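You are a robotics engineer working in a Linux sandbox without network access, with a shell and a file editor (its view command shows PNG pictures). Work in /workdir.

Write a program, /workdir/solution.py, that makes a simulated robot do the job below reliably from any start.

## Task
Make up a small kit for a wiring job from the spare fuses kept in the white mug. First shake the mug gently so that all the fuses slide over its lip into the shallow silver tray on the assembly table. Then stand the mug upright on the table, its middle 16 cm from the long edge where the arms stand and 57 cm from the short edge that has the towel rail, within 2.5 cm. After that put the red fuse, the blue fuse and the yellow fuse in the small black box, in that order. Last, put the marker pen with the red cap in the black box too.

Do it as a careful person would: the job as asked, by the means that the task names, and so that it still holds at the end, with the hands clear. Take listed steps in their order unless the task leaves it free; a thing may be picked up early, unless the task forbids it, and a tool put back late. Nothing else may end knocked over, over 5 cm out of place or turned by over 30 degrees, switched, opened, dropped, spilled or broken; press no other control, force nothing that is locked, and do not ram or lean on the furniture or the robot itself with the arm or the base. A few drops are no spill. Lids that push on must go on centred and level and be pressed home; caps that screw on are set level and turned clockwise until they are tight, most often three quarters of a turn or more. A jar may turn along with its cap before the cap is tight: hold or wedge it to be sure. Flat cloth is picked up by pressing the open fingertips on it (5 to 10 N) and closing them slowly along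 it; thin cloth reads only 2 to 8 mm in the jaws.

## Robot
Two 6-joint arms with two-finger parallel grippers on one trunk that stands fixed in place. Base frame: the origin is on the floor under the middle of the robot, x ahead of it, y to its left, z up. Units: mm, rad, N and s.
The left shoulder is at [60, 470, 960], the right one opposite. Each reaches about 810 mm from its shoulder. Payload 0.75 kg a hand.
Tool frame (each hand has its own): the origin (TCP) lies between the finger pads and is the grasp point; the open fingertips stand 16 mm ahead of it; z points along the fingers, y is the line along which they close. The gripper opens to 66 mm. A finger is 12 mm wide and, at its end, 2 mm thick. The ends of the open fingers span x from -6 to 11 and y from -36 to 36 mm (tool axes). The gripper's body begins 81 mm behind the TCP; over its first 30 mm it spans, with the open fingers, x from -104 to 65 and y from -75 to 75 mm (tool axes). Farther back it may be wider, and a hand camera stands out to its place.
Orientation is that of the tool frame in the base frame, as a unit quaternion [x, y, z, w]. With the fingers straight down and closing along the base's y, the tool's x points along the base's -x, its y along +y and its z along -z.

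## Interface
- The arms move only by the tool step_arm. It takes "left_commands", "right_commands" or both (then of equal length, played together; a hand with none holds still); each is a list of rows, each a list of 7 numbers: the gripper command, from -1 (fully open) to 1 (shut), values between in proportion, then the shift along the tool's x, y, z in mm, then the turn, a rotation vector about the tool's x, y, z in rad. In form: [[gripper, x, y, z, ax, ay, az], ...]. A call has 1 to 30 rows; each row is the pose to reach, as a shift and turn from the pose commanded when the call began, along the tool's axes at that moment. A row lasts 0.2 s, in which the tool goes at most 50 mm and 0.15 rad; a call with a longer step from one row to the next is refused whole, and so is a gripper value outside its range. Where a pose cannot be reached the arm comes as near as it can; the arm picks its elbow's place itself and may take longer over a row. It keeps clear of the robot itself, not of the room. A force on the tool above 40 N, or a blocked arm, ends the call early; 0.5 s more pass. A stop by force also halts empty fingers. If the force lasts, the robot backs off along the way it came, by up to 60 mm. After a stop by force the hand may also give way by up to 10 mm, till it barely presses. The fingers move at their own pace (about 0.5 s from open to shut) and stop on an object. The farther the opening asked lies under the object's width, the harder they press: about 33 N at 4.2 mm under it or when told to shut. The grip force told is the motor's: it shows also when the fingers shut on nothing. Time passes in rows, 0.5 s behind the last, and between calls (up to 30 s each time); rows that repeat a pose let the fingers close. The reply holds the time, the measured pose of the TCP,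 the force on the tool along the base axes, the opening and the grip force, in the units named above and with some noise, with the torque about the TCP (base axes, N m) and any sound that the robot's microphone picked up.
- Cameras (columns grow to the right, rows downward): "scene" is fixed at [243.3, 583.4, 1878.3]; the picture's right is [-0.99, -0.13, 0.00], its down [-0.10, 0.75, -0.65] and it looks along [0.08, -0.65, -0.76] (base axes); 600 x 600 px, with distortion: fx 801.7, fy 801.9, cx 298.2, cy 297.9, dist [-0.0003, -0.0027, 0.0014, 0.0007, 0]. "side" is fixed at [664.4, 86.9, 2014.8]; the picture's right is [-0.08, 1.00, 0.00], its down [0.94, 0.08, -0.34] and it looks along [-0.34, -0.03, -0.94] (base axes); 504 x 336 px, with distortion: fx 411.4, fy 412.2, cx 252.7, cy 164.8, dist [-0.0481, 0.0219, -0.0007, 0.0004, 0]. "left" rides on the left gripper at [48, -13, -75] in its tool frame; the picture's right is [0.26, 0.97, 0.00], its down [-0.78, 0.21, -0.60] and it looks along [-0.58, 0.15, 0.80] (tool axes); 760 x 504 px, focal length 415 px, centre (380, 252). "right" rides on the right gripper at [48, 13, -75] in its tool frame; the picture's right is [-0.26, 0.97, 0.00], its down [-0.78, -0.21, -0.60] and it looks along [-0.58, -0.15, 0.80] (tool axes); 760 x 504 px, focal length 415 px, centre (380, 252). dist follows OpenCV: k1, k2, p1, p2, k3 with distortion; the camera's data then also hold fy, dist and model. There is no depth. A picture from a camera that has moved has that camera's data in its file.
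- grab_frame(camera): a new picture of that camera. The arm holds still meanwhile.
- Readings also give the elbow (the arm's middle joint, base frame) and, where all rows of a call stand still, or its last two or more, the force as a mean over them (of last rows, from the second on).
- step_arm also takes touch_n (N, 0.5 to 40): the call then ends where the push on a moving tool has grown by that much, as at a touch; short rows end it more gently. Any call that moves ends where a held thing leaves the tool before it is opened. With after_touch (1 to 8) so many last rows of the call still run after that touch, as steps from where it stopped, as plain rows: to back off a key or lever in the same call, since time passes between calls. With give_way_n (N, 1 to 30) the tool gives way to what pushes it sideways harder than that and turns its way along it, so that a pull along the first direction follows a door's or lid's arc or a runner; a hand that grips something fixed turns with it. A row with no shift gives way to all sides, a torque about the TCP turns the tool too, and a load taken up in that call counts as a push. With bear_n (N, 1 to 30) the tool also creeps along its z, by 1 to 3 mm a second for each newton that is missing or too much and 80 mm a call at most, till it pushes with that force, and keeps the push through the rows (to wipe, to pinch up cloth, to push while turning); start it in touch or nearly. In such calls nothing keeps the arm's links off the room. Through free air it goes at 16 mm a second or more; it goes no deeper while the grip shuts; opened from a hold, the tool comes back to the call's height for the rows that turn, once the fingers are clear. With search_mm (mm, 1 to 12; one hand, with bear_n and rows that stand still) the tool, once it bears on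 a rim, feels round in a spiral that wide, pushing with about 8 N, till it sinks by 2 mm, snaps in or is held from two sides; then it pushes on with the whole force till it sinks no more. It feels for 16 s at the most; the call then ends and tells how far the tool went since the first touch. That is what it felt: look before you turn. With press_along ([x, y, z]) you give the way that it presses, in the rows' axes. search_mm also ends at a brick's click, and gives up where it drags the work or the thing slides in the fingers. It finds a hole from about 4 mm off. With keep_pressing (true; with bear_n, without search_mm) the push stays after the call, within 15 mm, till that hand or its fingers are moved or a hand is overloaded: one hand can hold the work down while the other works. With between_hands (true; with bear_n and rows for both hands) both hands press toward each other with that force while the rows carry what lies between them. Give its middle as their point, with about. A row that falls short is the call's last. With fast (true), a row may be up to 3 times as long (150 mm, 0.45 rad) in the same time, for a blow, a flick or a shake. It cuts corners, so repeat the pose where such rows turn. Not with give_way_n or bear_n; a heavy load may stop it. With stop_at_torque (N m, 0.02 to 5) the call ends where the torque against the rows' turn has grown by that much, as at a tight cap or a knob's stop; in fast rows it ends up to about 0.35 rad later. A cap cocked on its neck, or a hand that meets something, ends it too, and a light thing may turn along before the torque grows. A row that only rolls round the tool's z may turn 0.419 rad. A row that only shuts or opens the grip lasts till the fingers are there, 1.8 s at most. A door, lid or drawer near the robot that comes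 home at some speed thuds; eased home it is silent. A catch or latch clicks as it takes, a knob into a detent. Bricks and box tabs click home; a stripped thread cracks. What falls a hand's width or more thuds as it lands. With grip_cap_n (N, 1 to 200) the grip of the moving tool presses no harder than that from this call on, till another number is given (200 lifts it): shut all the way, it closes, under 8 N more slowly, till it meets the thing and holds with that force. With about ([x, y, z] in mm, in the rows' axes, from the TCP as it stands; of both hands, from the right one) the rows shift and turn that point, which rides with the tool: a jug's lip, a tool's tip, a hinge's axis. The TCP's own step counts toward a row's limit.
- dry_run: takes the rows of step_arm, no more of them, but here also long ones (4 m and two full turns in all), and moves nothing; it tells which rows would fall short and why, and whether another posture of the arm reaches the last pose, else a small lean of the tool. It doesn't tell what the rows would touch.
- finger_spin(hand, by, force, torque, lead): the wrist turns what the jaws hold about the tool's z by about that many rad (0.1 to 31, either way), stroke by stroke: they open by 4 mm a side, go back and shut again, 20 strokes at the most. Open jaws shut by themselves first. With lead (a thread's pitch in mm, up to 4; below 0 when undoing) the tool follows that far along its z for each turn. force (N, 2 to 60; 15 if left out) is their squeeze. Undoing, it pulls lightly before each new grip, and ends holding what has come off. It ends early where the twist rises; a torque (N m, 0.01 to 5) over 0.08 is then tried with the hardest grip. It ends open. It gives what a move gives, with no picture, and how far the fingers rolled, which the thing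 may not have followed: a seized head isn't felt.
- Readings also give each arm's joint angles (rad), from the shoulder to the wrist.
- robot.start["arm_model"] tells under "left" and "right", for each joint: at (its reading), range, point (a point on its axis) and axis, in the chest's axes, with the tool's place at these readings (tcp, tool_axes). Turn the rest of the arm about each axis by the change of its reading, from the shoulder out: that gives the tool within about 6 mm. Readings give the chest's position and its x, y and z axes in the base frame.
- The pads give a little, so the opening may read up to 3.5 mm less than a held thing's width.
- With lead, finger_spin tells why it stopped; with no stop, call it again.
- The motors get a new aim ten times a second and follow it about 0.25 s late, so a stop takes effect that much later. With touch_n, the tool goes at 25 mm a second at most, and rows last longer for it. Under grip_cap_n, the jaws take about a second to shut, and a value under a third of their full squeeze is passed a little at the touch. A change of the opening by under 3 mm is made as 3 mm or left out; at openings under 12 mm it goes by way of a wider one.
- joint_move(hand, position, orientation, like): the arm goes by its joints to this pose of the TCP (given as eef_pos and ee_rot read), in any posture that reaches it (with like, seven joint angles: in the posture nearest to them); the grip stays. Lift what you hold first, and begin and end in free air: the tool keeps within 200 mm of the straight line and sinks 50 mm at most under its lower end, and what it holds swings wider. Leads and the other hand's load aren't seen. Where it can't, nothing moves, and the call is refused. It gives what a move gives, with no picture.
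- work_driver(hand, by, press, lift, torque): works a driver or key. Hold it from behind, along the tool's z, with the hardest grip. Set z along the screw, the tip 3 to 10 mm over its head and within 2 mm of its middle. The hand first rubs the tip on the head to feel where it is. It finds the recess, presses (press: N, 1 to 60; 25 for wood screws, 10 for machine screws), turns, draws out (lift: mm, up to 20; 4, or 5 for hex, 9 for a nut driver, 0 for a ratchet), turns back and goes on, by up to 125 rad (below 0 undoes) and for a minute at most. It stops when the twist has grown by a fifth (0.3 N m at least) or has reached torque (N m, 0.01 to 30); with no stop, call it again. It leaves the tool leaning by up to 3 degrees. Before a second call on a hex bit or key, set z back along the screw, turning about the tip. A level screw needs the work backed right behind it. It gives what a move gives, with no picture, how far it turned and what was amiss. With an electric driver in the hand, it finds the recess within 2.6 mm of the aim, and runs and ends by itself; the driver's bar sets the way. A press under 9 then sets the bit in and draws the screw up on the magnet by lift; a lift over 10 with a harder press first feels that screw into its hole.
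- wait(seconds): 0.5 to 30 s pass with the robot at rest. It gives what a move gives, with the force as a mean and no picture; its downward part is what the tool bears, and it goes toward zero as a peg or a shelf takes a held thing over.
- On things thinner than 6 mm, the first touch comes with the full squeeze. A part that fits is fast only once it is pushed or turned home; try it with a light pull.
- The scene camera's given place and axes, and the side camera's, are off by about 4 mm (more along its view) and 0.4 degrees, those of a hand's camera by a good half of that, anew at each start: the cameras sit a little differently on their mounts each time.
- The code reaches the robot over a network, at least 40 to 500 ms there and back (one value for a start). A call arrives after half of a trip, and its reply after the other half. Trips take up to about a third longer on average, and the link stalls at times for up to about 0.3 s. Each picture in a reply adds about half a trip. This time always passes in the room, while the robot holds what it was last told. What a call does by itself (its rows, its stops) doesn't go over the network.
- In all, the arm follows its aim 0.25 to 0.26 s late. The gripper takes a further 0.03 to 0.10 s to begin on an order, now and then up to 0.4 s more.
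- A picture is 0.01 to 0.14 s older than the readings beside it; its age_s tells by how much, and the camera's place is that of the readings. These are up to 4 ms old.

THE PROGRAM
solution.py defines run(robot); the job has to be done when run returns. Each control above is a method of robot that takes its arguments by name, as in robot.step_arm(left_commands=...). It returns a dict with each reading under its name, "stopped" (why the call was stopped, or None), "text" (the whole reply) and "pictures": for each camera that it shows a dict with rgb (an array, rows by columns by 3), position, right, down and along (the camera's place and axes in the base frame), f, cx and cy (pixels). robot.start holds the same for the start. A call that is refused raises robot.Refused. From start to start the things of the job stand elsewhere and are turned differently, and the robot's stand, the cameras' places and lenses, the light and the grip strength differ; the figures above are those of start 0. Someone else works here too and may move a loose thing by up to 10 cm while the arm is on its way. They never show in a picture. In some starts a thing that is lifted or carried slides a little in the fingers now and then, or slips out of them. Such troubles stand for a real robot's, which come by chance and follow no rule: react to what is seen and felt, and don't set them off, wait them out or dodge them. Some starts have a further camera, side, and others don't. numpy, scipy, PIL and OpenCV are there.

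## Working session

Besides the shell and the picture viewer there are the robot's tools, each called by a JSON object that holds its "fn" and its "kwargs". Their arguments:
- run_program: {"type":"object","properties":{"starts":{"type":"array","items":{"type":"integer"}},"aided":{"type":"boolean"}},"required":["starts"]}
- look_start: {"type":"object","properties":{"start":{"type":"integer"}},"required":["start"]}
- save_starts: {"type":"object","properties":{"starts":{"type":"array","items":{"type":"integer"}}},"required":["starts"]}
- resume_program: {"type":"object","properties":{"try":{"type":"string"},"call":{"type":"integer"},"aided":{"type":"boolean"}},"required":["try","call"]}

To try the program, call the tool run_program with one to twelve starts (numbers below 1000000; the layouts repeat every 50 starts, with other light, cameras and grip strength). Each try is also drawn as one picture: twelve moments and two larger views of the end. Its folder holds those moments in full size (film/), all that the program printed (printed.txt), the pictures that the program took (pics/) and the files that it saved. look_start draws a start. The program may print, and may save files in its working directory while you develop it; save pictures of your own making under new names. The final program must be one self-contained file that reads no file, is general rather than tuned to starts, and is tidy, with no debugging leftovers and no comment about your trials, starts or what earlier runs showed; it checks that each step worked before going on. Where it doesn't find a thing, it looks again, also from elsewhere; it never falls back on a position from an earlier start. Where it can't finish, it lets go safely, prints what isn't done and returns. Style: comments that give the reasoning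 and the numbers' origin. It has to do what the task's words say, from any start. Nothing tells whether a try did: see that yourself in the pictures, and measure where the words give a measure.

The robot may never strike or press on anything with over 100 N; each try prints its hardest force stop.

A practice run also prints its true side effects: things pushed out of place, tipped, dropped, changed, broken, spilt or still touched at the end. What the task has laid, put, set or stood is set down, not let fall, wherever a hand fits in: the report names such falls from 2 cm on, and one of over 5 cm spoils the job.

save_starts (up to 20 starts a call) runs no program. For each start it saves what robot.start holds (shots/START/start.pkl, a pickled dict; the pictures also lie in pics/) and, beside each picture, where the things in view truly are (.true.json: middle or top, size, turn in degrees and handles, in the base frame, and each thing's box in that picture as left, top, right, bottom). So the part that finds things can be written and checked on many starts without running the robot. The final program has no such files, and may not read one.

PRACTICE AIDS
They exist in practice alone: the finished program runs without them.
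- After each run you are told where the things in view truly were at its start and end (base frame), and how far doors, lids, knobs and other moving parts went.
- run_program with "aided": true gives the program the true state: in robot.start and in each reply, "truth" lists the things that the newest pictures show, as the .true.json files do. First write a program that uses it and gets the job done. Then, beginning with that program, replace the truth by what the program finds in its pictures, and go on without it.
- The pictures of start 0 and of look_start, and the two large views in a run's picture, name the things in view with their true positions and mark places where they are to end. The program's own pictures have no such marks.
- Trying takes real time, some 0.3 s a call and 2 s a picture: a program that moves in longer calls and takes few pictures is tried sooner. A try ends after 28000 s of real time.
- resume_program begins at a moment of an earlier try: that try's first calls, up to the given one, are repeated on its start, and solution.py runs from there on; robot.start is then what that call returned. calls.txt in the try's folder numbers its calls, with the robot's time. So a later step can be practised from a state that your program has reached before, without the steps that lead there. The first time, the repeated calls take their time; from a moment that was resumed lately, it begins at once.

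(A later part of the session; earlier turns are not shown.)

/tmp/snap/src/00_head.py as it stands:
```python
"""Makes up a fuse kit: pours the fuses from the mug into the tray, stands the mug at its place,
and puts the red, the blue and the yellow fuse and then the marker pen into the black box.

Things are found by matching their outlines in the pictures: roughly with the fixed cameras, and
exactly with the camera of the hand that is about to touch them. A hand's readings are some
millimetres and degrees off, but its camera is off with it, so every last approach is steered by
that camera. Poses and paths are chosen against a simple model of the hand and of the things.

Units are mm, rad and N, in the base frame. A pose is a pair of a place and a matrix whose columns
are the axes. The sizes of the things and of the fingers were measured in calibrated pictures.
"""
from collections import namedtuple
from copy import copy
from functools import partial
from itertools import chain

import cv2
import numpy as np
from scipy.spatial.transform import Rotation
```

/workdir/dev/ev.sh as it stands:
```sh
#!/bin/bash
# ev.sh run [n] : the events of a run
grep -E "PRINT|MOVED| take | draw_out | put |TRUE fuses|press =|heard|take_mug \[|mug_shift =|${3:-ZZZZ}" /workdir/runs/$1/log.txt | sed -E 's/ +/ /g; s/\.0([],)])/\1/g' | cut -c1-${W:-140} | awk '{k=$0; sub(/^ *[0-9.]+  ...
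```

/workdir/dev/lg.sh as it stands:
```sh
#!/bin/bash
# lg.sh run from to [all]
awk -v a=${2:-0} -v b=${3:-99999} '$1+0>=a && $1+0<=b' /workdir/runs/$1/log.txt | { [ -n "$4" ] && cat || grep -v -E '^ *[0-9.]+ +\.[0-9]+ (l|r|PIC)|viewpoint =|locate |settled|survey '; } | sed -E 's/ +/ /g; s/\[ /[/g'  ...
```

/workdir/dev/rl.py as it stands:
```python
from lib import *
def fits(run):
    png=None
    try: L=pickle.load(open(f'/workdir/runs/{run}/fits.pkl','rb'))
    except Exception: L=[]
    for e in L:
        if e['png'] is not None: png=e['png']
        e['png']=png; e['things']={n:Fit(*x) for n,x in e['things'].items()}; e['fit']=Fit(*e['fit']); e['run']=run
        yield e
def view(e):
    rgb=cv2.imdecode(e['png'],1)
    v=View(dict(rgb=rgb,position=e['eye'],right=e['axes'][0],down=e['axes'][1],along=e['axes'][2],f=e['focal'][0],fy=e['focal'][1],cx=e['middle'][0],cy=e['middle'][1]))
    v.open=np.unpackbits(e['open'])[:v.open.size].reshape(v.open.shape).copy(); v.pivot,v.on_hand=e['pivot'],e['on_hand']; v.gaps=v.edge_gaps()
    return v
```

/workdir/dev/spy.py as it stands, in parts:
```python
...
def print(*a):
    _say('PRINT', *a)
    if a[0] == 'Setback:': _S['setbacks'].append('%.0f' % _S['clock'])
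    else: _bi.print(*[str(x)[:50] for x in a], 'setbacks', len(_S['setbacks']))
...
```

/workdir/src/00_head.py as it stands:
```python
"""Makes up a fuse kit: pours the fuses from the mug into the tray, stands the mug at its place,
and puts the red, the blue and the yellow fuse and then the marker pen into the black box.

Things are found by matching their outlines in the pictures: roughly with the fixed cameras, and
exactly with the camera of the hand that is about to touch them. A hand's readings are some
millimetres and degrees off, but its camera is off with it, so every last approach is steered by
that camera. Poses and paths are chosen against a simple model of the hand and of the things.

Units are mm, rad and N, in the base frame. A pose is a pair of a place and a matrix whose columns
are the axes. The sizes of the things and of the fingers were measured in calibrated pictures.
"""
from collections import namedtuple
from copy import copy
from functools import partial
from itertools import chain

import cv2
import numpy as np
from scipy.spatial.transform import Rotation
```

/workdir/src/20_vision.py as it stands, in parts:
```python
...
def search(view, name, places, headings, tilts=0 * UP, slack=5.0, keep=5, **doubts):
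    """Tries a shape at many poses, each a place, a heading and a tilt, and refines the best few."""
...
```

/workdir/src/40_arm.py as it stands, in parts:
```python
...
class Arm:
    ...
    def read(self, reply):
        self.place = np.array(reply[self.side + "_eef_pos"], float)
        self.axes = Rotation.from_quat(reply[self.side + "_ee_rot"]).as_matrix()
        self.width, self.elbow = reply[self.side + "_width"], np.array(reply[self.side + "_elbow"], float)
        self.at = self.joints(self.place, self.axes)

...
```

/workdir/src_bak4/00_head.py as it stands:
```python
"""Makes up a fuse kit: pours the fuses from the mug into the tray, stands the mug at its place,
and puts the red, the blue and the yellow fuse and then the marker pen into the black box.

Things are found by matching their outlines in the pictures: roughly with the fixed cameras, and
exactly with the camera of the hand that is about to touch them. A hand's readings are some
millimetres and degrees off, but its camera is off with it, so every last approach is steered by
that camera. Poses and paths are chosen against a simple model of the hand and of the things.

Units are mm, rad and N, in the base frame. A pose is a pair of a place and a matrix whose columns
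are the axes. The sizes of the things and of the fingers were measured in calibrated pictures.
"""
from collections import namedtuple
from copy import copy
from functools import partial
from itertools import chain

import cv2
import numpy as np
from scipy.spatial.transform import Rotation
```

```bash
cd /workdir; cat src/20_vision.py
```

```text
# ------------------------------------------------------------------------- matching outlines

# What a mark on a shape asks of its pixel: an edge, or a colour. A negative kind asks for its absence.
EDGE, DARK, WHITE, WARM, RED, BLUE, YELLOW = range(7)
FUSES = {"red fuse": RED, "blue fuse": BLUE, "yellow fuse": YELLOW}    # in the task's order
LOOSE = (*FUSES, "pen")                       # these may lie any way; the rest stand upright
BINS = 12                                     # edge directions are told apart in steps of 15 degrees
NEUTRAL, LIKELY = 0.4, 0.7                    # how well a mark fits on clutter, and on the true thing


class Fit(namedtuple("Fit", "place heading tilt quality seen score", defaults=(0 * UP, 0, 0, 0))):
    """A shape found in a view, with how well the marks in view fit (0 to 1), their share of all
    marks, and both as one score. The tilt (a rotation vector) is a fuse's or the pen's own; for a
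    thing that stands on the table it is the camera's error."""

    @property
    def axes(self):
        return rot(self.tilt) @ rot(self.heading * UP)


def line(points, spacing=8.0, radius=0.0, facing=(0, 0, 0), kind=EDGE, weight=1.0):
    """Marks along a polyline, as rows of point, tangent, facing, radius, kind and weight."""
    points = np.array(points, float)
    steps = length(np.diff(points, axis=0))
    ends = np.r_[0, np.cumsum(steps)]
    count = max(1, round(ends[-1] / spacing))
    marks = []
    for along in (np.arange(count) + 0.5) * ends[-1] / count:
        i = np.searchsorted(ends, along) - 1
        tangent = (points[i + 1] - points[i]) / steps[i]
        marks.append([*(points[i] + tangent * (along - ends[i])), *tangent, *facing, radius, kind, weight])
    return np.array(marks)


def tube(points, radius, spacing=8.0, **more):
    """Both outlines of a round bar."""
    return np.vstack([line(points, spacing, side * radius, **more) for side in (-1, 1)])


def ring(radius, height, count=24, outward=False, **more):
    """A level circle; one that faces outward shows on its near side only."""
    marks = line([radius * flat(a) + height * UP for a in np.linspace(0, 2 * np.pi, 5 * count + 1)],
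                 2 * np.pi * radius / count, **more)
    marks[:, 6:8] = outward * marks[:, :2] / radius
    return marks


def open_box(size):
    """Rim, foot and floor edges of a tray; the lower ones show from one side only."""
    marks = []
    for quarter in range(4):
        out, along = flat(quarter * np.pi / 2), flat((quarter + 1) * np.pi / 2)
        half = (abs(along) @ size / 2 - WALL) * along
        for inset, height, facing, weight in ((0, size[2], 0, 1), (WALL, size[2], 0, 1),
                                              (0, 0, 1, 0.5), (WALL, FLOOR, -1, 0.5)):
            middle = (abs(out) @ size / 2 - inset) * out + height * UP
            marks.append(line([middle - half, middle + half], 14, facing=facing * out, weight=weight))
    return np.vstack(marks)


def fuse_shape(colour):
    """The chamfered slab shows the outer outline of a round bar laid along its rim, with its colour
    just inside that and not outside. The label's edge shows on the face toward the camera."""
    x, y, _ = FUSE_BODY / 2 - 4.1
    rim = np.array([(x, y, 0), (x, -y, 0), (-x, -y, 0), (-x, y, 0), (x, y, 0)])
    marks = [line(rim, 2.5, 3.9), line(rim, 2.5, 2.2, kind=colour, weight=0.6), line(rim, 2.5, 5.5, kind=-colour, weight=0.6)]
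    for face, x in ((UP, -11.8), (-UP, 4.1)):
        blade = [(x, 13, 0), (x, 10 + BLADE, 0), (x + 7.7, 10 + BLADE, 0), (x + 7.7, 13, 0)]
        marks += [line(rim + 4 * face + 0.5 * np.sign(rim), 4, facing=face, weight=0.5),
                  line(blade[:2], 3, weight=0.5), line(blade[2:], 3, weight=0.5),
                  line(blade[1:3], 3, facing=UP), line(blade[1:3], 3, facing=-UP)]
    return np.vstack(marks)


def pen_shape():
    """From its +x end: the red cap, a black band, the white barrel and a short red plug."""
    bands = [line([(x, radius * np.sin(a), radius * np.cos(a)) for a in np.linspace(-1, 1, 7)], 4)
             for x, radius in ((67, 7.5), (21, 9), (17.5, 8.5), (-60, 8.3), (-67, 7))]
    return np.vstack([*bands, tube([(22, 0, 0), (64, 0, 0)], 9, 6), tube([(-60, 0, 0), (18, 0, 0)], 8.3, weight=0.7),
                      line([(25, 0, 8), (63, 0, 8)], kind=RED, weight=3),
                      tube([(26, 0, 0), (64, 0, 0)], 15, 20, kind=-RED),
                      line([(-64, 0, 7), (-63, 0, 7)], kind=RED, weight=2),
                      line([(-54, 0, 8), (14, 0, 8)], 12, kind=WHITE, weight=1.5)])


SHAPES = {
    **{name: fuse_shape(colour) for name, colour in FUSES.items()},
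    "tray": open_box(TRAY_SIZE),
    "box": np.vstack([open_box(BOX_SIZE), ring(45, 50, 12, kind=DARK, weight=2)]),
    "mug": np.vstack([ring(39.5, 95), ring(35.3, 94.5, weight=0.5), ring(38, 2, outward=True),
                      tube([(0, 0, 5), (0, 0, 85)], MUG_RADIUS, 7), tube(HANDLE, 4.5, 6),
                      line(HANDLE, kind=WHITE), ring(37, 94, 12, kind=WHITE, weight=2)]),
    "pen": pen_shape(),
    # The table lies toward +x of its long edge and toward -y of the short edge with the towel rail.
    # Its top is warmer in colour than the floor.
    "edge": line([(0, -500, 0), (0, 500, 0)]),
    "corner": np.vstack([line([(0, -200, 0), (0, 0, 0), (200, 0, 0)], 5),
                         line([(15, -200, 0), (15, -15, 0), (100, -15, 0)], 10, kind=WARM),
                         line([(-30, -200, 0), (-30, 15, 0), (25, 15, 0)], 10, kind=-WARM)]),
}


class View:
    """A picture with its camera, prepared for matching shapes against it."""

    def __init__(self, picture, hand=None):
        """`hand` is the TCP, the axes and the opening of the hand that carries the camera."""
        self.rgb = np.ascontiguousarray(picture["rgb"])
        self.eye = np.array(picture["position"], float)
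        self.axes = np.array([picture["right"], picture["down"], picture["along"]], float)
        self.focal = np.array([picture["f"], picture.get("fy", picture["f"])], np.float32)
        self.middle = np.array([picture["cx"], picture["cy"]], np.float32)
        if "dist" in picture:
            lens = np.vstack([np.c_[np.diag(self.focal), self.middle], UP])
            self.rgb = cv2.undistort(self.rgb, lens, np.array(picture["dist"], float))
        self.open = np.zeros(self.rgb.shape[:2], np.uint8)
        self.open[2:-2, 2:-2] = 1
        self.on_hand, self.pivot = bool(hand), hand[0] if hand else self.eye
        for finger in finger_corners(hand[2]) if hand else ():
            for i in range(3):
                self.cover(self.pivot + finger[i:i + 2].reshape(-1, 3) @ hand[1].T)
        # In logarithms, contrasts and colours don't depend on the brightness; 12 keeps grain down.
        self.logs = np.log(cv2.GaussianBlur(self.rgb.astype(np.float32), (0, 0), 0.8) + 12)
        self.gaps = self.edge_gaps()
        red, green, blue = np.moveaxis(self.logs, 2, 0)
        light = np.exp(self.logs.mean(axis=2)) - 12
        self.colours = np.array([
            0 * light, ramp(light, 95, 55), ramp(light, 100, 160) * ramp(np.ptp(self.logs, axis=2), 0.45, 0.25),
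            ramp(red - blue, -0.25, 0.5), ramp(red - green - abs(green - blue), 0.2, 0.65),
            ramp(blue - red, 0.15, 0.55), ramp(green - blue, 0.35, 0.8)])

    def pixels(self, points):
        seen = (points - self.eye) @ self.axes.T
        return seen[..., :2] / np.maximum(seen[..., 2:], 1) * self.focal + self.middle

    def on_level(self, pixels, height):
        """The points at this height that show at these pixels."""
        rays = np.c_[(pixels - self.middle) / self.focal, np.ones(len(pixels))] @ self.axes
        return self.eye + rays * (height - self.eye[2]) / np.minimum(rays[:, 2:], -1e-3)

    def level(self, tilt):
        """Takes a tilt error that a fit has shown out of the camera's pose."""
        self.eye, self.axes = self.pivot + rot(-tilt) @ (self.eye - self.pivot), self.axes @ rot(tilt)

    def cover(self, points, margin=5):
        """Marks the outline of these points as hidden."""
        hull = cv2.convexHull(np.clip(self.pixels(points), -8000, 8000).astype(np.int32))
        cv2.fillConvexPoly(self.open, hull, 0)
        cv2.polylines(self.open, [hull], True, 0, 2 * margin)

    def paint_over(self, colour, place):
        """Fills in a fuse's white label from its coloured border. From aside only an L of that shows,
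        which is made whole by mirroring it through the middle of its longest chord."""
        _, patches = cv2.connectedComponents((self.colours[colour] * self.open > 0.6).astype(np.uint8))
        pixels = np.argwhere(patches)[:, ::-1]
        pixels = pixels[length(self.on_level(pixels, place[2]) - place) < 28]
        if len(pixels):
            patch = patches[pixels[:, 1], pixels[:, 0]]
            hull = cv2.convexHull(pixels[patch == np.bincount(patch).argmax()])[:, 0]
            i, j = divmod(length(hull[:, None] - hull).argmax(), len(hull))
            whole = cv2.convexHull(np.vstack([hull, hull[i] + hull[j] - hull]))
            cv2.fillConvexPoly(self.colours[colour], whole if cv2.contourArea(whole) > 1.2 * cv2.contourArea(hull) else hull, 1)

    def edge_gaps(self):
        """For each direction, every pixel's distance to the nearest edge that runs that way."""
        slopes = [cv2.Sobel(self.logs, cv2.CV_32F, *order) for order in ((1, 0), (0, 1))]
        strength = np.hypot(*slopes)
        best = strength.argmax(axis=2)[..., None]
        dx, dy = ((1000 * np.take_along_axis(slope, best, 2)[..., 0]).astype(np.int16) for slope in slopes)
        level = 1000 * max(0.12, 2.5 * np.median(strength.max(axis=2)))    # well over the grain
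        edges = (cv2.Canny(dx, dy, 0.6 * level, level, L2gradient=True) > 0) & (self.open > 0)
        direction = np.arctan2(dx, -dy) * BINS / np.pi
        others = (~edges | (abs(wrap(direction - k, BINS)) > 1) for k in range(BINS))
        return np.array([cv2.distanceTransform(other.astype(np.uint8), cv2.DIST_L2, 3) for other in others])

    def match(self, marks, places, axes, slack, hidden=NEUTRAL):
        """For each pose, how well the marks fit to within `slack` mm, and the share of them in view.
        A mark that something else hides counts as `hidden`."""
        marks = marks.astype(np.float32)
        axes = (self.axes @ axes).astype(np.float32)
        at, tangent, facing = (np.moveaxis(axes @ marks[:, i:i + 3].T, 1, 0) for i in (0, 3, 6))
        origins = ((places - self.eye) @ self.axes.T).astype(np.float32)
        at = at + origins.T[..., None]
        shown = (facing * at).sum(axis=0) <= -0.2 * marks[:, 6:9].any(axis=1) * at[2]    # not edge-on
        kind, weight = marks[:, 10].astype(int), marks[:, 11] / marks[:, 11].sum()
        if marks[:, 9].any():    # move such marks from the bar's axis to where the line of sight grazes it
            radius = np.outer(-np.sign((axes[..., 2] * origins).sum(axis=1)), marks[:, 9])    # from below, sides swap
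            side = np.cross(tangent, at, axis=0)
            square = (side * side).sum(axis=0) + 1
            at = (at + np.cross(tangent, side, axis=0) * radius ** 2 / square
                  + side * radius * np.sqrt(np.maximum(1 - radius ** 2 / square, 0.1) / square))
        depth = np.maximum(at[2], 1)
        x, y = at[0] / depth, at[1] / depth
        rows, columns = self.open.shape
        u = np.clip(x * self.focal[0] + self.middle[0], 0, columns - 1).astype(int)
        v = np.clip(y * self.focal[1] + self.middle[1], 0, rows - 1).astype(int)
        seen = shown & (self.open[v, u] > 0) & (depth > 1)
        direction = np.arctan2(tangent[1] - y * tangent[2], tangent[0] - x * tangent[2])
        gap = self.gaps[np.rint(direction * BINS / np.pi).astype(int) % BINS, v, u]
        fit = np.where(kind == EDGE, 1 / (1 + (gap / (0.7 + slack * self.focal[0] / depth)) ** 2),
                       abs(self.colours[abs(kind), v, u] - (kind < 0)))
        return np.where(seen, fit, np.where(shown, hidden, NEUTRAL)) @ weight, seen @ weight

    def quality(self, marks, place, axes, slack):
        """The same for one pose, counting only the marks in view."""
        (fit,), (seen,) = self.match(marks, place[None], axes[None], slack)
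        return NEUTRAL + (fit - NEUTRAL) / max(seen, 0.1), seen


def climb(score, start, spread, slacks, count=400):
    """Cross-entropy search for the best score near `start`; `spread` holds the first steps as rows."""
    best = start
    for slack in slacks:
        tries = np.vstack([best, start + RANDOM.normal(size=(count, len(spread))) @ spread])
        elite = tries[np.argsort(-score(tries, slack))[:count // 6]]
        best, spread = elite[0], (elite - start) / np.sqrt(len(elite))
        start = elite.mean(axis=0)
    return best


def refine(view, name, guess, shift=10.0, turn=6 * DEGREE, lift=5.0, tilt=2.5 * DEGREE, room=None, rough=False):
    """Fits a shape near `guess`, which may be off by about the amounts given.

    A hand's camera is truly tilted about the TCP, which makes standing things seem to lean. That
    tilt is fitted along, and the place returned is where the TCP must read to be at the thing.
    Fuses and the pen may truly lean; a fuse stays within its `room`, and hardly higher than on
    another. A `rough` guess comes from a search: it is only climbed from, and counts as more
    likely to lie flat than to lean as guessed.
    """
    marks, loose, free = SHAPES[name], name in LOOSE, float(view.on_hand)
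    pivot, likely_tilt = guess.place if loose else view.pivot, 0 * UP if rough else guess.tilt
    hidden = NEUTRAL if rough and name not in FUSES else LIKELY    # else a partly hidden thing is drawn into view
    start = np.r_[pivot + rot(guess.tilt) @ (guess.place - pivot), guess.heading, guess.tilt[:2]]
    scales = np.array([shift, shift, free * lift, turn, free * tilt, free * tilt])
    spread = np.vstack([np.diag(np.minimum(scales * [1, 1, 1, 1, 1.5, 1.5], [3, 3, 2, 0.15, 0.25, 0.25])),
                        np.r_[free * 0.025 * (guess.place - view.eye), 0, 0, 0]])

    def unpack(tries):
        tilts = tries[:, 4:] @ np.eye(2, 3)
        places = tries[:, :3] if loose else pivot + turned(rot(-tilts), tries[:, :3] - pivot)
        return places, tilts, rot(tilts) @ rot(tries[:, 3:4] * UP)

    def score(tries, slack):
        places, tilts, axes = unpack(tries)
        errors = np.c_[(places - guess.place) / [shift, shift, lift], (tries[:, 3] - guess.heading) / turn,
                       length(tilts - likely_tilt) / tilt * (not (rough and name in FUSES))]
        doubt = np.log1p(errors ** 2 / 2).sum(axis=1)
        if name in FUSES:    # most rest squarely on a face, and some on an edge
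            lean = np.arccos(abs(axes[:, 2]).max(axis=1).clip(0, 1))
            doubt += 2.5 * ramp(lean, 2 * DEGREE, 12 * DEGREE) + 1.25 * (abs(axes[:, 2, 2]) < 0.7)
        if room:
            corners = places[:, None] + outline(name) @ np.swapaxes(axes, 1, 2)
            height = corners[..., 2].min(axis=1) - (room.middle[2] - room.half[2])
            doubt += np.maximum([gap(room, corners).max(axis=1) - 5, -height - 1, (height - FUSE_BODY[2]) / 3], 0).sum(axis=0)
        return view.match(marks, tries[:, :3], axes, slack, hidden)[0] - 0.012 * doubt

    tries = start[None] if rough else start + RANDOM.normal(size=(2000, 6)) * scales
    slacks = np.geomspace(3, 0.5, 16 if free else 8) * (0.5 if name in FUSES else 1)
    tries = tries[np.argsort(-score(tries, slacks[0]))[:4]]
    tries[-1] = start
    tops = np.array([climb(score, one, spread, slacks) for one in tries])
    best = tops[[score(tops, 2 * slacks[-1]).argmax()]]
    places, tilts, axes = unpack(best)
    quality, seen = view.quality(marks, best[0, :3], axes[0], 2 * slacks[-1])
    if name in FUSES:    # they differ in nothing but colour
        quality = min(quality, 0.4 + view.quality(marks[marks[:, 10] > 0], best[0, :3], axes[0], 1)[0])
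    return Fit(places[0], best[0, 3], tilts[0], quality, seen, score(best, 2 * slacks[-1])[0])


def search(view, name, places, headings, tilts=0 * UP, slack=5.0, keep=5, **doubts):
    """Tries a shape at many poses, each a place, a heading and a tilt, and refines the best few."""
    tries = np.c_[places, headings, np.broadcast_to(tilts, places.shape)]
    for step, share in ((5 if len(tries) > 8000 else 1, 0.08), (1, 0.3)):
        scores = [view.match(SHAPES[name][::step], part[:, :3], rot(part[:, 4:]) @ rot(part[:, 3:4] * UP), slack)[0]
                  for part in np.array_split(tries, len(tries) // 2000 + 1)]
        tries = tries[np.argsort(-np.concatenate(scores))[:max(200, int(share * len(tries)))]]
    fits = []
    while len(tries) and len(fits) < keep:
        guess = Fit(tries[0, :3], tries[0, 3], tries[0, 4:])
        fits.append(refine(view, name, guess, 30, 30 * DEGREE, rough=True, **doubts))
        apart = tries - tries[0]
        tries = tries[(length(apart[:, :2]) > 14) | (abs(wrap(apart[:, 3])) > 0.3) | (length(apart[:, 4:]) > 0.3)]
    return max(fits, key=lambda fit: fit.score)


def find_fuse(view, name, room):
    """The fuse of this colour that rests on the floor of `room`, if its colour shows there at all."""
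    floor, (rows, columns) = room.middle[2] - room.half[2], view.open.shape
    pixels = grid(range(0, columns, 3), range(0, rows, 3)).astype(int)
    points = view.on_level(pixels, floor + FUSE_BODY[2])
    colour = (view.colours[FUSES[name]] * view.open)[pixels[:, 1], pixels[:, 0]] * (gap(room, points) < 15)
    strongest = np.argsort(-colour)[:600]
    points, colour = points[strongest], np.maximum(colour[strongest] - 0.4, 0)
    if colour.sum() < 1:
        return None
    near = length(points[:, None] - points) < 20
    middle = np.average(points, axis=0, weights=colour * near[(near @ colour).argmax()])
    view.paint_over(FUSES[name], middle)
    fits = []
    for lean, ways in ((0, 1), (30, 6), (60, 8), (90, 10)):    # from lying flat to standing on edge
        x, y, heading, way = grid(range(-8, 9, 4), range(-8, 9, 4), range(0, 360, 20), np.arange(ways) * 360 / ways).T
        tilts = lean * DEGREE * flat(way * DEGREE)
        lowest = ((rot(tilts) @ rot(np.outer(heading * DEGREE, UP)))[:, 2] @ outline(name).T).min(axis=1, keepdims=True)
        places = view.on_level(view.pixels(middle[None]), floor - lowest) + np.c_[x, y, 0 * x]
        fits.append(search(view, name, places, heading * DEGREE, tilts, 1.5, 3, lift=3.0, tilt=6 * DEGREE, room=room))
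    return max(fits, key=lambda fit: fit.score)


def find_long_edge(view):
    """The table's near edge. The stand has edges along it, but no straight metre lies farther out."""
    tries = grid(np.arange(150, 520, 2), [0], [TABLE], np.arange(-10, 10, 0.25) * DEGREE)
    fit, seen = view.match(SHAPES["edge"], tries[:, :3], rot(tries[:, 3:] * UP), 1.5)
    quality = NEUTRAL + (fit - NEUTRAL) / np.maximum(seen, 0.4)
    quality *= abs(tries[:, 3] - tries[quality.argmax(), 3]) < 0.8 * DEGREE    # they are all parallel
    outermost = tries[quality > 0.72 * quality.max(), 0].max()
    best = np.argmax(quality * (tries[:, 0] > outermost - 12))
    return Fit(tries[best, :3], tries[best, 3], quality=quality[best])


def mount_error(picture, tcp, axes, opening):
    """How far the fingers show from where they should (tool axes), and the score of that fit."""
    marks = []
    for tip, root in finger_corners(opening)[:, :2]:
        marks += [line([tip[0], tip[1]], 2), line([tip[0], root[0]], 4), line([tip[2], root[2]], 4)]
    view, marks = View(picture), np.vstack(marks)

    def score(shifts, slack):
        fit = view.match(marks, tcp + shifts @ axes.T, np.tile(axes, (len(shifts), 1, 1)), slack)[0]
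        return fit - 0.001 * length(shifts) ** 2

    shift = climb(score, np.zeros(3), 2.5 * np.eye(3), np.geomspace(2, 0.2, 10))
    return shift, score(shift[None], 0.3)[0]
```

```bash
cd /workdir; dev/ev.sh 026_start22 30; echo; dev/ev.sh 026_start84 40
```

```text
 19.5 mug_shift = [9.3 1.8 0. ] 
 19.5 take_mug [9.3 1.8 0. ]
 51.3 press = 0.0 | off [0.8 0.1 0.2]
 116.2 press = 8.1 | off [ 0.7 -3.3 8.2]
 131.4 TRUE fuses [([460, -56, 933], -150, 163), ([438, -67, 928], -165, 180), ([412, -38, 928], -69, 180)]
 145.6 mug_shift = [-2.2 -8.1 0. ] 
 154.3 take right red fuse Plan(1.9 at [450.9 -58.7 947. ] h 21 p 70 open 48)
 186.7 press = -0.5 | off [-0.5 0.7 -0.5]
 195.2 put right box
 227.5 press = 7.1 | off [2.5 1.5 7.6]
 240.1 MOVED box [337, -212, 947] 90.0 -> [338, -207, 947] 90.0 0
 240.1 TRUE fuses [([364, -210, 928], 178, 180), ([333, -209, 928], 178, 180), ([412, -39, 928], -70, 180)]
 266.7 take right blue fuse Plan(8.7 at [ 536.9 -367.8 942.8] h -183 p 60 open 45)
 297.6 press = -0.6 | off [ 0.8 0.2 -0.6]
 301.3 PRINT Setback: the fingers missed the blue fuse
 318.0 .129 r 4 [ 320.4 -200.3 1090.9] F [-4. -5. -5.] w 66.0 0.1 J [ 28 113 204] ['heard: thud, thud']
 333.9 take right yellow fuse Plan(2.4 at [411.8 -44.3 942.4] h -70 p 60 open 40)
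 367.6 press = 5.9 | off [-0. 1.2 5.7]
 375.3 put right box
 408.8 press = 1.6 | off [1.2 2.6 2.1]
 420.8 TRUE fuses [([364, -211, 928], 178, 180), ([333, -210, 928], 178, 180), ([344, -169, 928], 88, 180)]
 441.9 take right pen Plan(0.1 at [287.2 -16. 940.2] h 72 p 80 open 34)
 468.2 press = 3.6 | off [ 0.6 -0.8 3.7]
 475.6 put right box
 509.3 press = 2.9 | off [0.5 1.9 3.4]
 522.3 TRUE fuses [([365, -210, 928], 178, 180), ([332, -210, 928], 179, 180), ([343, -168, 928], 89, 180)]
 537.5 mug_shift = [-5.2 -8. 0. ] 
 543.5 PRINT All done.
 543.5 PRINT RESULT mug axis [15. 8.3] cpu 133

 19.5 mug_shift = [5.1 0.7 0. ] 
 19.5 take_mug [5.1 0.7 0. ]
 48.5 press = -0.4 | off [-1. 0.5 -1.9]
 106.7 press = 17.1 | off [ 1.7 0.1 17.1]
 122.1 TRUE fuses [([588, 46, 928], -149, 180), ([548, 23, 928], 47, 0), ([552, 74, 928], -2, 0)]
 135.7 mug_shift = [ -9. -10.5 0. ] 
 135.7 take_mug [ -9. -10.5 0. ]
 163.3 press = -0.4 | off [-0.8 -0.1 -1.4]
 187.1 press = 9.7 | off [1. 1. 9.3]
 198.4 mug_shift = [-5.2 1.7 0. ] 
 207.2 take right red fuse Plan(42.6 at [577.3 61.4 939.6] h 56 p 30 open 40)
 246.7 press = 12.2 | off [ 1.6 -0.2 11.9]
 246.7 PRINT Setback: a finger landed beside the red fuse on something else
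 259.8 MOVED tray [567, 22, 935] -77.0 -> [573, 26, 935] -75.0 0
 259.8 TRUE fuses [([593, 51, 928], -147, 180), ([554, 26, 928], 49, 0), ([557, 78, 928], -1, 0)]
 264.0 take right red fuse Plan(47.6 at [581.9 67. 937.9] h 37 p 30 open 40)
 301.8 press = 17.9 | off [ 1.1 0.6 17.8]
 301.8 PRINT Setback: a finger landed beside the red fuse on something else
 316.2 TRUE fuses [([594, 50, 928], -148, 180), ([554, 26, 928], 49, 0), ([557, 78, 928], -2, 0)]
 319.9 take right red fuse Plan(43.8 at [578.6 58. 938.3] h 57 p 30 open 40)
 360.1 press = 15.1 | off [ 1. 0.9 15.2]
 360.1 PRINT Setback: a finger landed beside the red fuse on something else
 373.3 TRUE fuses [([596, 53, 928], -147, 180), ([556, 28, 928], 50, 0), ([559, 79, 928], 0, 0)]
 376.9 take right red fuse Plan(45.0 at [581.2 59.3 937.1] h 58 p 30 open 40)
 417.9 press = 15.6 | off [ 1.2 0.6 14.4]
 417.9 PRINT Setback: a finger landed beside the red fuse on something else
 459.0 take left red fuse Plan(84.4 at [593.2 84.8 947.4] h -191 p 50 open 40)
 469.7 PRINT Setback: the red fuse isn't where it was
 489.7 take right red fuse Plan(52.6 at [581.5 57.2 937.7] h 58 p 30 open 40)
 529.0 press = 15.1 | off [ 0.9 0.8 15.3]
 529.0 PRINT Setback: a finger landed beside the red fuse on something else
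 542.8 TRUE fuses [([596, 54, 928], -147, 180), ([557, 29, 928], 50, 0), ([560, 80, 928], -1, 0)]
 572.0 take left red fuse Plan(69.2 at [590.9 101.1 939.3] h -233 p 34 open 40)
 583.6 PRINT Setback: the red fuse isn't where it was
 604.1 take right blue fuse Plan(18.6 at [550.8 38. 933.3] h 59 p 40 open 48)
 627.5 PRINT Setback: the blue fuse isn't where it was
 640.6 take right red fuse Plan(53.1 at [581.6 59.3 936.1] h 58 p 30 open 40)
 671.8 PRINT Setback: the right arm was stopped: out of reach
 687.3 TRUE fuses [([592, 54, 928], -147, 180), ([553, 29, 928], 50, 0), ([555, 80, 928], 0, 0)]
 691.6 draw_out right red fuse Plan(30.1 at [561. 68.3 949.9] h 47 p 35 open 0) [ -6.4 -29.3 -0. ]
```

```bash
cd /workdir; grep -E "search (mug|tray|box|pen)" runs/026_start84/log.txt | head -4 | cut -c1-130; dev/ev.sh 026_start84 400 | grep -n -E "pen|heard|put right box" | cut -c1-150 | head -24; W=150 dev/lg.sh 026_start22 240 302 | grep -E "find_fuse|refine|grasp" | cut -c1-150
```

```text
   2.3       #1 search mug [578.6 174.2 920. ] h 182 tilt [0. 0.] q 0.69 seen 0.90 ERR [-2.4 -5.8  0.5] yaw 2.3 ttilt 0 1.9s
   2.3       #2 search tray [567.2  16.5 920. ] h 104 tilt [0. 0.] q 0.65 seen 0.80 ERR [ 0.2 -5.5  0. ] yaw -0.2 ttilt 0 1.1s
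   2.3       #3 search box [ 580.3 -209.1  920. ] h 97 tilt [0. 0.] q 0.76 seen 0.87 ERR [-0.7 -9.1  0.5] yaw 0.1 ttilt 0 0.9s
   2.3       #4 search pen [445.4 -53.5 929. ] h 74 tilt [0. 0.] q 0.84 seen 1.00 ERR [-4.6 -8.5  0. ] yaw -1.2 ttilt 0 1.9s
11: 207.2 take right red fuse Plan(42.6 at [577.3 61.4 939.6] h 56 p 30 open 40)
16: 264.0 take right red fuse Plan(47.6 at [581.9 67. 937.9] h 37 p 30 open 40)
20: 319.9 take right red fuse Plan(43.8 at [578.6 58. 938.3] h 57 p 30 open 40)
24: 376.9 take right red fuse Plan(45.0 at [581.2 59.3 937.1] h 58 p 30 open 40)
27: 459.0 take left red fuse Plan(84.4 at [593.2 84.8 947.4] h -191 p 50 open 40)
29: 489.7 take right red fuse Plan(52.6 at [581.5 57.2 937.7] h 58 p 30 open 40)
33: 572.0 take left red fuse Plan(69.2 at [590.9 101.1 939.3] h -233 p 34 open 40)
35: 604.1 take right blue fuse Plan(18.6 at [550.8 38. 933.3] h 59 p 40 open 48)
37: 640.6 take right red fuse Plan(53.1 at [581.6 59.3 936.1] h 58 p 30 open 40)
40: 691.6 draw_out right red fuse Plan(30.1 at [561. 68.3 949.9] h 47 p 35 open 0) [ -6.4 -29.3 -0. ]
44: 746.4 take right red fuse Plan(12.0 at [571. 60. 943.8] h 28 p 30 open 40)
47: 793.4 MOVED pen [451, -43, 929] 75.0 -> [456, -39, 928] 80.0 54
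48: 797.1 take right red fuse Plan(14.6 at [571.7 59.1 941.8] h 28 p 30 open 56)
52: 846.5 take right blue fuse Plan(15.4 at [540.7 29. 941.5] h 38 p 50 open 56)
54: 885.8 draw_out right red fuse Plan(22.8 at [559.9 52.9 948.9] h 47 p 40 open 0) [ -5.6 -29.5 -0. ]
57: 963.6 take left red fuse Plan(34.6 at [554.4 69.6 938.9] h -188 p 50 open 45)
61:1015.6 take right red fuse Plan(10.4 at [569.9 63.2 940.9] h 29 p 30 open 56)
62:1037.6 MOVED pen [455, -38, 928] 87.0 -> [469, -32, 930] 87.0 97
63:1041.6 .397 r 3 [560. 66.9 946.4] F [-12. -16. 5.] w 55.9 0.0 J [91 90 45] ['heard: thud, thud']
67:1061.9 MOVED pen [469, -32, 930] 87.0 -> [157, -467, 9] -126.0 18
69:1066.8 draw_out right red fuse Plan(16.2 at [545.7 43.4 945.6] h 47 p 45 open 0) [-13.3 -26.9 -0. ]
72:1123.8 draw_out right red fuse Plan(17.5 at [545.5 45.5 946.2] h 47 p 45 open 0) [-13.2 -26.9 -0. ]
75:1180.5 draw_out right red fuse Plan(16.4 at [546.4 39.2 946.8] h 47 p 45 open 0) [-13.4 -26.8 -0. ]
78:1234.6 draw_out right red fuse Plan(16.4 at [547.3 38.9 946.2] h 47 p 45 open 0) [-13.8 -26.6 -0. ]
 240.1 #35 find_fuse red fuse [365.9 -203.5 933.2] h 178 tilt [1.5 -1.2] q 0.93 seen 0.84 ERR [1.7 0.5 5.1] yaw -0.3 ttilt 180 2.6s
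 240.1 #36 find_fuse blue fuse [336.4 -201.8 932.6] h 177 tilt [0.3 -1. ] q 0.94 seen 0.84 ERR [3. 1.2 4.5] yaw -1.1 ttilt 180 2.5s
 240.1 find_fuse yellow fuse None
 240.1 #38 find_fuse red fuse [359.1 -202.7 933.2] h 177 tilt [-4. -1.] q 0.95 seen 0.84 ERR [-5.2 1.3 5.6] yaw -1.3 ttilt 180 2.2s
 240.1 #39 find_fuse blue fuse [330.3 -201.2 932.3] h 177 tilt [1.9 -0.5] q 0.92 seen 0.84 ERR [-3. 1.9 4.1] yaw -1.2 ttilt 180 2.7s
 240.1 find_fuse yellow fuse None
 255.3 find_fuse red fuse None
 255.3 find_fuse blue fuse None
 255.3 #41 find_fuse yellow fuse [405.7 -39.2 929.6] h 290 tilt [1.8 -0.7] q 0.95 seen 0.84 ERR [-0.6 1.8 1.7] yaw -0.3 ttilt 180 2.3s
 261.6 #42 find_fuse blue fuse [534.9 -349.8 935.8] h 276 tilt [7.3 -90. ] q 0.40 seen 0.00 ERR [170.9 -139.6 13.8] yaw 8.3 ttilt 180 2.2s
 266.7 #43 find_fuse blue fuse [550.6 -368.4 936. ] h 276 tilt [6.9 -88.9] q 0.65 seen 0.84 ERR [186.7 -158.3 14. ] yaw 7.7 ttilt 180 2.3s
 266.7 grasp = Plan(8.7 at [536.9 -367.8 942.8] h -183 p 60 open 45) 
 266.7 grasp = Plan(406.3 at [536.9 -367.8 942.8] h -183 p 60 open 45) 
 284.0 #44 refine blue fuse [549.6 -373.1 935.8] h 273 tilt [-3.2 -91.9] q 0.60 seen 0.84 ERR [185.4 -162.6 13.8] yaw 4.7 ttilt 180 0.6s
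 287.8 #45 refine blue fuse [548.3 -380.5 937.1] h 273 tilt [1.2 -97.7] q 0.65 seen 0.69 ERR [183.5 -170.3 15. ] yaw 4.9 ttilt 180 0.6s
```

```bash
cd /workdir; ls runs/026_start84 | head; python - <<'E'
import cv2
im=cv2.imread('/workdir/runs/026_start84/f001.jpg'); print(im.shape)
E
ls shots | head -60 | tr '\n' ' '; ls shots/34 shots/34/pics 2>/dev/null; cat dev/t_st.py
```

```text
calls.txt
f001.jpg
f002.jpg
f003.jpg
f004.jpg
f005.jpg
f006.jpg
f007.jpg
f008.jpg
f009.jpg
(600, 600, 3)
0 1 10 11 12 13 14 15 16 17 18 19 2 20 21 22 23 24 25 26 27 28 29 3 30 31 32 33 34 35 36 37 38 39 4 40 41 42 43 44 45 46 47 48 49 5 6 7 8 9 shots/34:
pics
start.pkl

shots/34/pics:
000_left.json
000_left.png
000_left.true.json
000_right.json
000_right.png
000_right.true.json
000_scene.json
000_scene.png
000_scene.true.json
000_side.json
000_side.png
000_side.true.json
from rl import *
class R: pass
def job_at(run,n):
    s=int(run.split('start')[1]); r=R(); r.start=pickle.load(open(f'/workdir/shots/{s%50}/start.pkl','rb')); j=Job(r)
    e=[e for e in fits(run) if e['n']==n][0]; j.things=e['things']
    if e['name'] in FUSES: j.things[e['name']]=e['fit']
    for a in j.arms: a.place,a.axes=np.r_[300,a.shoulder[1],TABLE+240],tool_axes(0,np.pi/2); a.at=a.joints(a.place,a.axes)
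    return j
def hp(a,p): return 'cost %.1f at %s h %.0f p %.0f open %.0f J %s'%(p.cost,p.place,np.degrees(heading_of(p.axes[:,1]))-90,np.degrees(np.arcsin(-p.axes[2,2])),p.opening,np.round(a.joints(p.place,p.axes)*100))
def gaps(j,a,p,dz=0):
    P=p.place-dz*UP+a.points(p.opening)@p.axes.T; pts=a.points(p.opening)
    for n in ('tray','box','mug','pen','edge'):
        g=np.min([gap(s,P) for s in solids_of(n,*pose_of(n,j.things[n]))],axis=0)
        if g.min()<12: print('    ',n,'%.1f'%g.min(),pts[g.argmin()])
if __name__=='__main__':
    j=job_at('019_start34',61); a=j.right; print(a.shoulder,a.eye); f=j.things['red fuse']
    p=j.planner(a,['red fuse']).fingertip(f,np.array([-5.8,-29.4,0])); print(hp(a,p)); gaps(j,a,p)
    p=j.planner(a).grasp('red fuse',f); print(hp(a,p)); gaps(j,a,p)
```

```bash
cd /workdir; cat > dev/t_corner2.py <<'E'
import glob,re,numpy as np
rows=[];seen=set()
for f in sorted(glob.glob('/workdir/runs/*/log.txt'))[::-1]:
    s=int(f.split('start')[1].split('/')[0])
    t=open(f).read()
    def err(p):
        m=re.search(p+r'.*?tilt \[(.*?)\].*?ERR \[(.*?)\]',t); return None if not m else np.array(m.group(2).split()+m.group(1).split(),float)
    a,b,c=err('search corner'),err('refine corner'),err('search mug')
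    if a is None or b is None or c is None or s in seen: continue
    seen.add(s); rows.append([s,a[1],b[1],c[1],c[0],a[3],b[3]])
R=np.array(rows); np.set_printoptions(precision=1,suppress=True,linewidth=150)
print(R[:,:4].T)
for k in (0,.2,.4,.6,.8):
    e=R[:,2]+k*(R[:,2]-R[:,1])-R[:,3]; print(k,e.mean().round(1),e.std().round(1),np.sort(abs(e))[-5:])
print(R[:,1:].std(axis=0),R[:,1:].mean(axis=0))
E
python dev/t_corner2.py
```

```text
[[ 84.   40.   27.   26.   25.   24.   23.   22.   21.   18.   16.   15.    9.    6.   47.   38.   34.   19.   14.   13.   12.   11.    1.    0.
    8.   28.   20.    2.   17.   10.    7.    5.    4. ]
 [  3.2 -25.3  -3.9  -1.6 -14.8  -6.5  25.4 -21.9   0.9  -2.1 -43.7 -11.1  -4.7 -15.8  10.3   0.4   7.5  -6.5  -4.8 -11.6 -16.6  -6.6  -3.7   1.
  -11.3 -29.1  14.6   7.   -8.2  -9.    6.3  -2.    0.1]
 [ -3.1 -15.9  -7.7 -11.6  -8.2   1.1   7.  -14.2  -2.1  -4.3 -18.9  -6.   -3.8  -9.2   7.8  -2.2  -2.   -3.8  -5.1  -3.8  -1.4  -6.7  -5.1  -2.6
   -8.3 -14.3   5.5  -0.6  -3.4  -9.6   2.9  -2.2  -4.3]
 [ -5.8   2.5   0.2  -0.8  -3.   -1.8   0.9   3.6   4.7  -5.2  -8.4   1.3  -6.1   1.4  -6.3   0.7   4.6  -3.4  -4.9   5.3   4.6   5.4   2.5  -0.4
   10.2   7.7   4.6  -5.1   1.3   5.8   0.2   3.   -2.2]]
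0 -5.2 7.9 [15.4 17.8 18.4 18.5 22. ]
0.2 -5.1 7.2 [15.5 16.3 16.5 17.9 19. ]
0.4 -4.9 6.9 [14.7 14.8 15.6 16.1 17.3]
0.6 -4.7 7.0 [13.1 13.2 15.8 16.7 16.8]
0.8 -4.6 7.4 [12.2 14.2 15.9 16.1 18.8]
[12.9  6.   4.5  4.8  0.6  0.9] [-5.6 -4.7  0.5 -0.9  0.  -0. ]
```

```bash
cd /workdir; grep -h -o "RESULT mug axis \[.*\]" runs/019*/log.txt runs/026*/log.txt | sed 's/RESULT mug axis//' | tr '\n' ' '; echo; cat dev/spy.py; cat dev/ed.py; cat dev/build.sh
```

```text
 [10.  -1.7]  [10.5 -0.3]  [11.9  2.3]  [13.7 -0.4]  [12.1 -4.1]  [13.6  5.2]  [ 8.7 -0.6]  [13.7  2.5]  [13.8 -1. ]  [12.8  4.4]  [11.  -3.7]  [12.1  2.3]  [10.7 -4.4]  [ 14.9 -33.7]  [ 8.8 -3.9]  [ 9.8 -4.4]  [15.   8.3]  [ 2.8 -3. ]  [10.1 -1.7]  [11.8  2.4]  [ 4.6 10.1]  [8.1 7.1]  [  7.8 -16.4]  [10.1  3.1] 


# ======================= DEV ONLY =======================
import pickle as _pk, time as _tm, builtins as _bi, traceback as _tb
np.set_printoptions(precision=1, suppress=True, linewidth=250)
_S = dict(T={}, depth=0, clock=0, n=0, log=[], txt=None, setbacks=[], ind=0)
def _say(*a):
    if _S['txt'] is None: _S['txt'] = open('log.txt', 'w')
    _bi.print('%6.1f' % _S['clock'], ' ' * _S['ind'], *a, file=_S['txt'], flush=True)
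def print(*a):
    _say('PRINT', *a)
    if a[0] == 'Setback:': _S['setbacks'].append('%.0f' % _S['clock'])
    else: _bi.print(*[str(x)[:50] for x in a], 'setbacks', len(_S['setbacks']))
def _truth(items):
    T = _S['T']; fs = []
    for o in items:
        n = o['name'] if o['name'] != 'parts tray' else ('tray' if o['size'][2] < 40 else 'box')
        n = 'pen' if n == 'marker pen' else n
        if n == 'fuse': fs.append(o); continue
        if n in ('tray', 'box', 'pen', 'mug') and n in T and n not in [a.held for a in _S['job'].arms] and n not in _S.get('was', ()):
            if np.abs(np.subtract(T[n]['centre'], o['centre'])).max() > 3: _say('MOVED', n, T[n]['centre'], T[n]['yaw'], '->', o['centre'], o['yaw'], o['tilt'])
        T[n] = o
    T['fuses'] = fs; _S['was'] = [a.held for a in _S['job'].arms] if 'job' in _S else []
def _true_fit(n, near=None):
    T = _S['T']
    if n == 'corner' and 'assembly table' in T:
        top = T['assembly table']['top']; return Fit(np.array([top[0] - 412, top[1] + 923, 920.]), 0.), 0
    if n in FUSES:
        if not T.get('fuses'): return None
        c = near.place + 6 * near.axes[:, 1]; o = min(T['fuses'], key=lambda o: length(o['centre'] - c))
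        return Fit(np.array(o['centre']) - 6 * near.axes[:, 1], np.radians(o['yaw'])), o['tilt']
    if n not in T: return None
    o = T[n]; a = np.radians(o['yaw']); c = np.array(o['centre'], float)
    if n == 'mug': c -= 19 * flat(a)
    return Fit(np.array([c[0], c[1], c[2] if n == 'pen' else c[2] - o['size'][2] / 2]), a), o['tilt']
class _Spy:
    def __init__(s, r): s.r = r; s.start = r.start; s.Refused = r.Refused; s.calls = 0
    def step_arm(s, **k):
        r = s.r.step_arm(**k); _S['clock'] = r['clock']; s.calls += 1
        h = 'left' if 'left_commands' in k else 'right'
        extra = [l for l in r['text'].split('\n') if not l.startswith(('left', 'right', 'chest', 'clock', 'stopped', 'truth'))]
        _say('.%d' % s.calls, h[0], len(k[h + '_commands']), np.array(r[h + '_eef_pos']), 'F', np.round(r[h + '_contact_force']), 'w', r[h + '_width'], r[h + '_grasp_force'], 'J', np.round(np.array(r[h + '_joint angles'])[[1, 3, 5]] * 100).astype(int), (r['stopped'] or '')[:60], extra or '')
        return r
    def grab_frame(s, camera):
        r = s.r.grab_frame(camera=camera); s.calls += 1
        if 'truth' in r: _truth(r['truth'])
        _say('.%d' % s.calls, 'PIC', camera)
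        return r
def _draw(view, name, fit, path):
    im = np.ascontiguousarray(view.rgb[..., ::-1]).copy()
    cs, _ = cv2.findContours(view.open, cv2.RETR_LIST, cv2.CHAIN_APPROX_SIMPLE); cv2.drawContours(im, cs, -1, (255, 0, 255), 1)
    R = fit.axes; o = fit.place if name in LOOSE else view.pivot + rot(fit.tilt) @ (fit.place - view.pivot)
    for m in SHAPES[name]:
        P = o + R @ m[:3]; t = R @ m[3:6]; c = P - view.eye
        if (R @ m[6:9]) @ c > 0 or m[10]: continue
        s = np.cross(t, c); d = length(s); s /= d; r = m[9]
        P = P + np.cross(t, s) * r * r / d + s * r * np.sqrt(max(0, 1 - r * r / d / d))
        if (P - view.eye) @ view.axes[2] < 5: continue
        a, b = (np.clip(view.pixels(np.array([P - 1.2 * t, P + 1.2 * t])) - 0.5, -3000, 3000) * 16).astype(int)
        cv2.line(im, tuple(a), tuple(b), (0, 255, 0), 1, cv2.LINE_AA, 4)
    cv2.putText(im, path + ' %s q%.2f' % (name, fit.quality), (4, 20), 0, 0.7, (0, 255, 255), 2)
    cv2.imwrite(path + '.jpg', im)
def _wrap_fit(f):
    def g(view, name, *a, **k):
        _S['depth'] += 1; t = _tm.process_time()
        try: fit = f(view, name, *a, **k)
        finally: _S['depth'] -= 1
        if _S['depth'] == 0:
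            if fit is None: _say('   ', f.__name__, name, None); return fit
            _S['n'] += 1; tf = _true_fit(name, fit)
            per = np.pi / 2 if name in FUSES else 2 * np.pi if name == 'mug' else np.pi
            err = 'ERR %s yaw %.1f ttilt %d' % (fit.place - tf[0].place, np.degrees(wrap(fit.heading - tf[0].heading, per)), tf[1]) if tf else ''
            _say('   #%d' % _S['n'], f.__name__, name, fit.place, 'h %.0f' % np.degrees(fit.heading), 'tilt', np.degrees(fit.tilt[:2]), 'q %.2f seen %.2f' % (fit.quality, fit.seen), err, '%.1fs' % (_tm.process_time() - t))
            _draw(view, name, fit, 'f%03d' % _S['n'])
            _S['log'].append(dict(n=_S['n'], f=f.__name__, name=name, png=cv2.imencode('.png', view.rgb)[1] if view is not _S.get('lastview') else None, open=np.packbits(view.open), eye=view.eye, axes=view.axes, focal=view.focal, middle=view.middle,
                                  pivot=view.pivot, on_hand=view.on_hand, fit=tuple(fit), args=[tuple(x) if isinstance(x, tuple) else x for x in a if not callable(x) and not (isinstance(x, np.ndarray) and x.size > 500)], kw={n: tuple(x) if isinstance(x, tuple) else x for n, x in k.items()}, T=dict(_S['T']),
                                  things={n: tuple(x) for n, x in _S['job'].things.items()}))
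            _S['lastview'] = view
        return fit
    return g
refine, search, find_fuse = map(_wrap_fit, (refine, search, find_fuse))
def _short(x):
    if isinstance(x, Arm): return x.side
    if isinstance(x, Plan): return 'Plan(%.1f at %s h %.0f p %.0f open %.0f)' % (x.cost, x.place, np.degrees(heading_of(x.axes[:, 1])) - 90, np.degrees(np.arcsin(np.clip(-x.axes[2, 2], -1, 1))), x.opening)
    if isinstance(x, (View, Fit)): return '_'
    if isinstance(x, (tuple, list)): return ' '.join(map(_short, x))
    if isinstance(x, np.ndarray) and x.ndim > 1: return '[]'
    if isinstance(x, (float, np.floating)): return '%.1f' % x
    return str(x)
def _wrap(cls, n, enter=True):
    f = getattr(cls, n)
    def g(s, *a, **k):
        if enter: _say(n, _short(a))
        _S['ind'] += 1
        try: r = f(s, *a, **k)
        finally: _S['ind'] -= 1
        if r is not None and n not in ('locate', 'view_from'): _say(n, '=', _short(r), ('| off %s' % (s.place - a[0])) if n == 'press' else '')
        if n == 'settle': _say('settled', s.place - a[0], '%.1f' % np.degrees(length(rotvec(s.axes.T @ a[1]))), np.round(s.trail * 1000).astype(int).tolist())
        if n == 'take_mug' or n == 'check_grip' or (n == 'swing_mug'):
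            arm = r if n == 'take_mug' else a[0]
            if arm.held: p, R = arm.load_pose(); _say('   LOAD', arm.held, p + (R @ [19, 0, 47.5] if arm.held == 'mug' else 0), 'tilt %.1f' % np.degrees(np.arccos(R[2, 2])), 'true(last pic)', {k: _S['T'].get(arm.held, {}).get(k) for k in ('centre', 'tilt', 'yaw')})
        if n == 'fuses_in': _say('   TRUE fuses', [(o['centre'], o['yaw'], o['tilt']) for o in _S['T'].get('fuses', [])])
        return r
    setattr(cls, n, g)
for _n in 'recover steer survey locate fuses_in check_grip get_bearings mug_shift take_mug swing_mug set_mug_down pour stand_mug take put draw_out fetch_fuse find_lost box_up clear_away'.split(): _wrap(Job, _n)
for _n in 'grasp drop fingertip handle pour viewpoint'.split(): _wrap(Planner, _n, False)
for _n in 'press'.split(): _wrap(Arm, _n, False)
_wrap(Arm, 'fold'); _wrap(Job, 'mug_cost', False)
_stays = Job.tray_stays
def _stays2(s, arm, first):
    views = []; look = s.fixed_view
    s.fixed_view = lambda c: (views.append(look(c)), views[-1])[1]
    try: r = _stays(s, arm, first)
    finally: del s.fixed_view
    first = copy(first); first.open = views[0].open; fit = s.things['tray']
    m = [v.quality(SHAPES['tray'], *pose_of('tray', fit), 1.5) for v in (first, views[0])]
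    _S['n'] += 1; _draw(views[0], 'tray', fit, 'f%03d' % _S['n'])
    _say('   #%d' % _S['n'], 'tray_stays', r, 'seen %.2f drop %.2f' % (m[0][1], m[0][0] - m[1][0]), 'true mug', _S['T']['mug']['centre'], _S['T']['mug']['tilt'], 'read', arm.load_pose()[0] + arm.load_pose()[1] @ [19, 0, 47.5], 'fuses', [o['centre'] for o in _S['T']['fuses']])
    return r
Job.tray_stays = _stays2
_init = Job.__init__
def _init2(s, robot): _init(s, robot); _S['job'] = s
Job.__init__ = _init2
_run = run
def run(robot):
    if 'truth' in robot.start: _truth(robot.start['truth'])
    t = _tm.process_time()
    try: _run(_Spy(robot))
    except Exception: _say(_tb.format_exc()); _bi.print(_tb.format_exc()[-400:])
    finally:
        _pk.dump(_S['log'], open('fits.pkl', 'wb'))
        m, c = _true_fit('mug'), _true_fit('corner')
        if m and c: print('RESULT mug axis', (m[0].place - c[0].place - [160, -570, 0])[:2], 'cpu %.0f' % (_tm.process_time() - t))
G,V,M,A,P,J=['/workdir/src/%s.py'%n for n in '10_geometry 20_vision 30_model 40_arm 50_plans 60_job'.split()]
H='/workdir/src/00_head.py'; SPY='/workdir/dev/spy.py'
def sub(path, old, new, count=1):
    s=open(path).read()
    assert s.count(old)>=1, (path, old)
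    assert count!=1 or s.count(old)==1, (path, old, s.count(old))
    open(path,'w').write(s.replace(old,new))
def between(path, a, b, new):
    s=open(path).read(); i=s.index(a); j=s.index(b,i)
    open(path,'w').write(s[:i]+new+s[j:])
#!/bin/bash
# build.sh [dev]
cd /workdir; cat src/*.py > solution.py; [ "$1" = dev ] && cat dev/spy.py >> solution.py; python -c "import ast;ast.parse(open('/workdir/solution.py').read())" && wc -l solution.py
```

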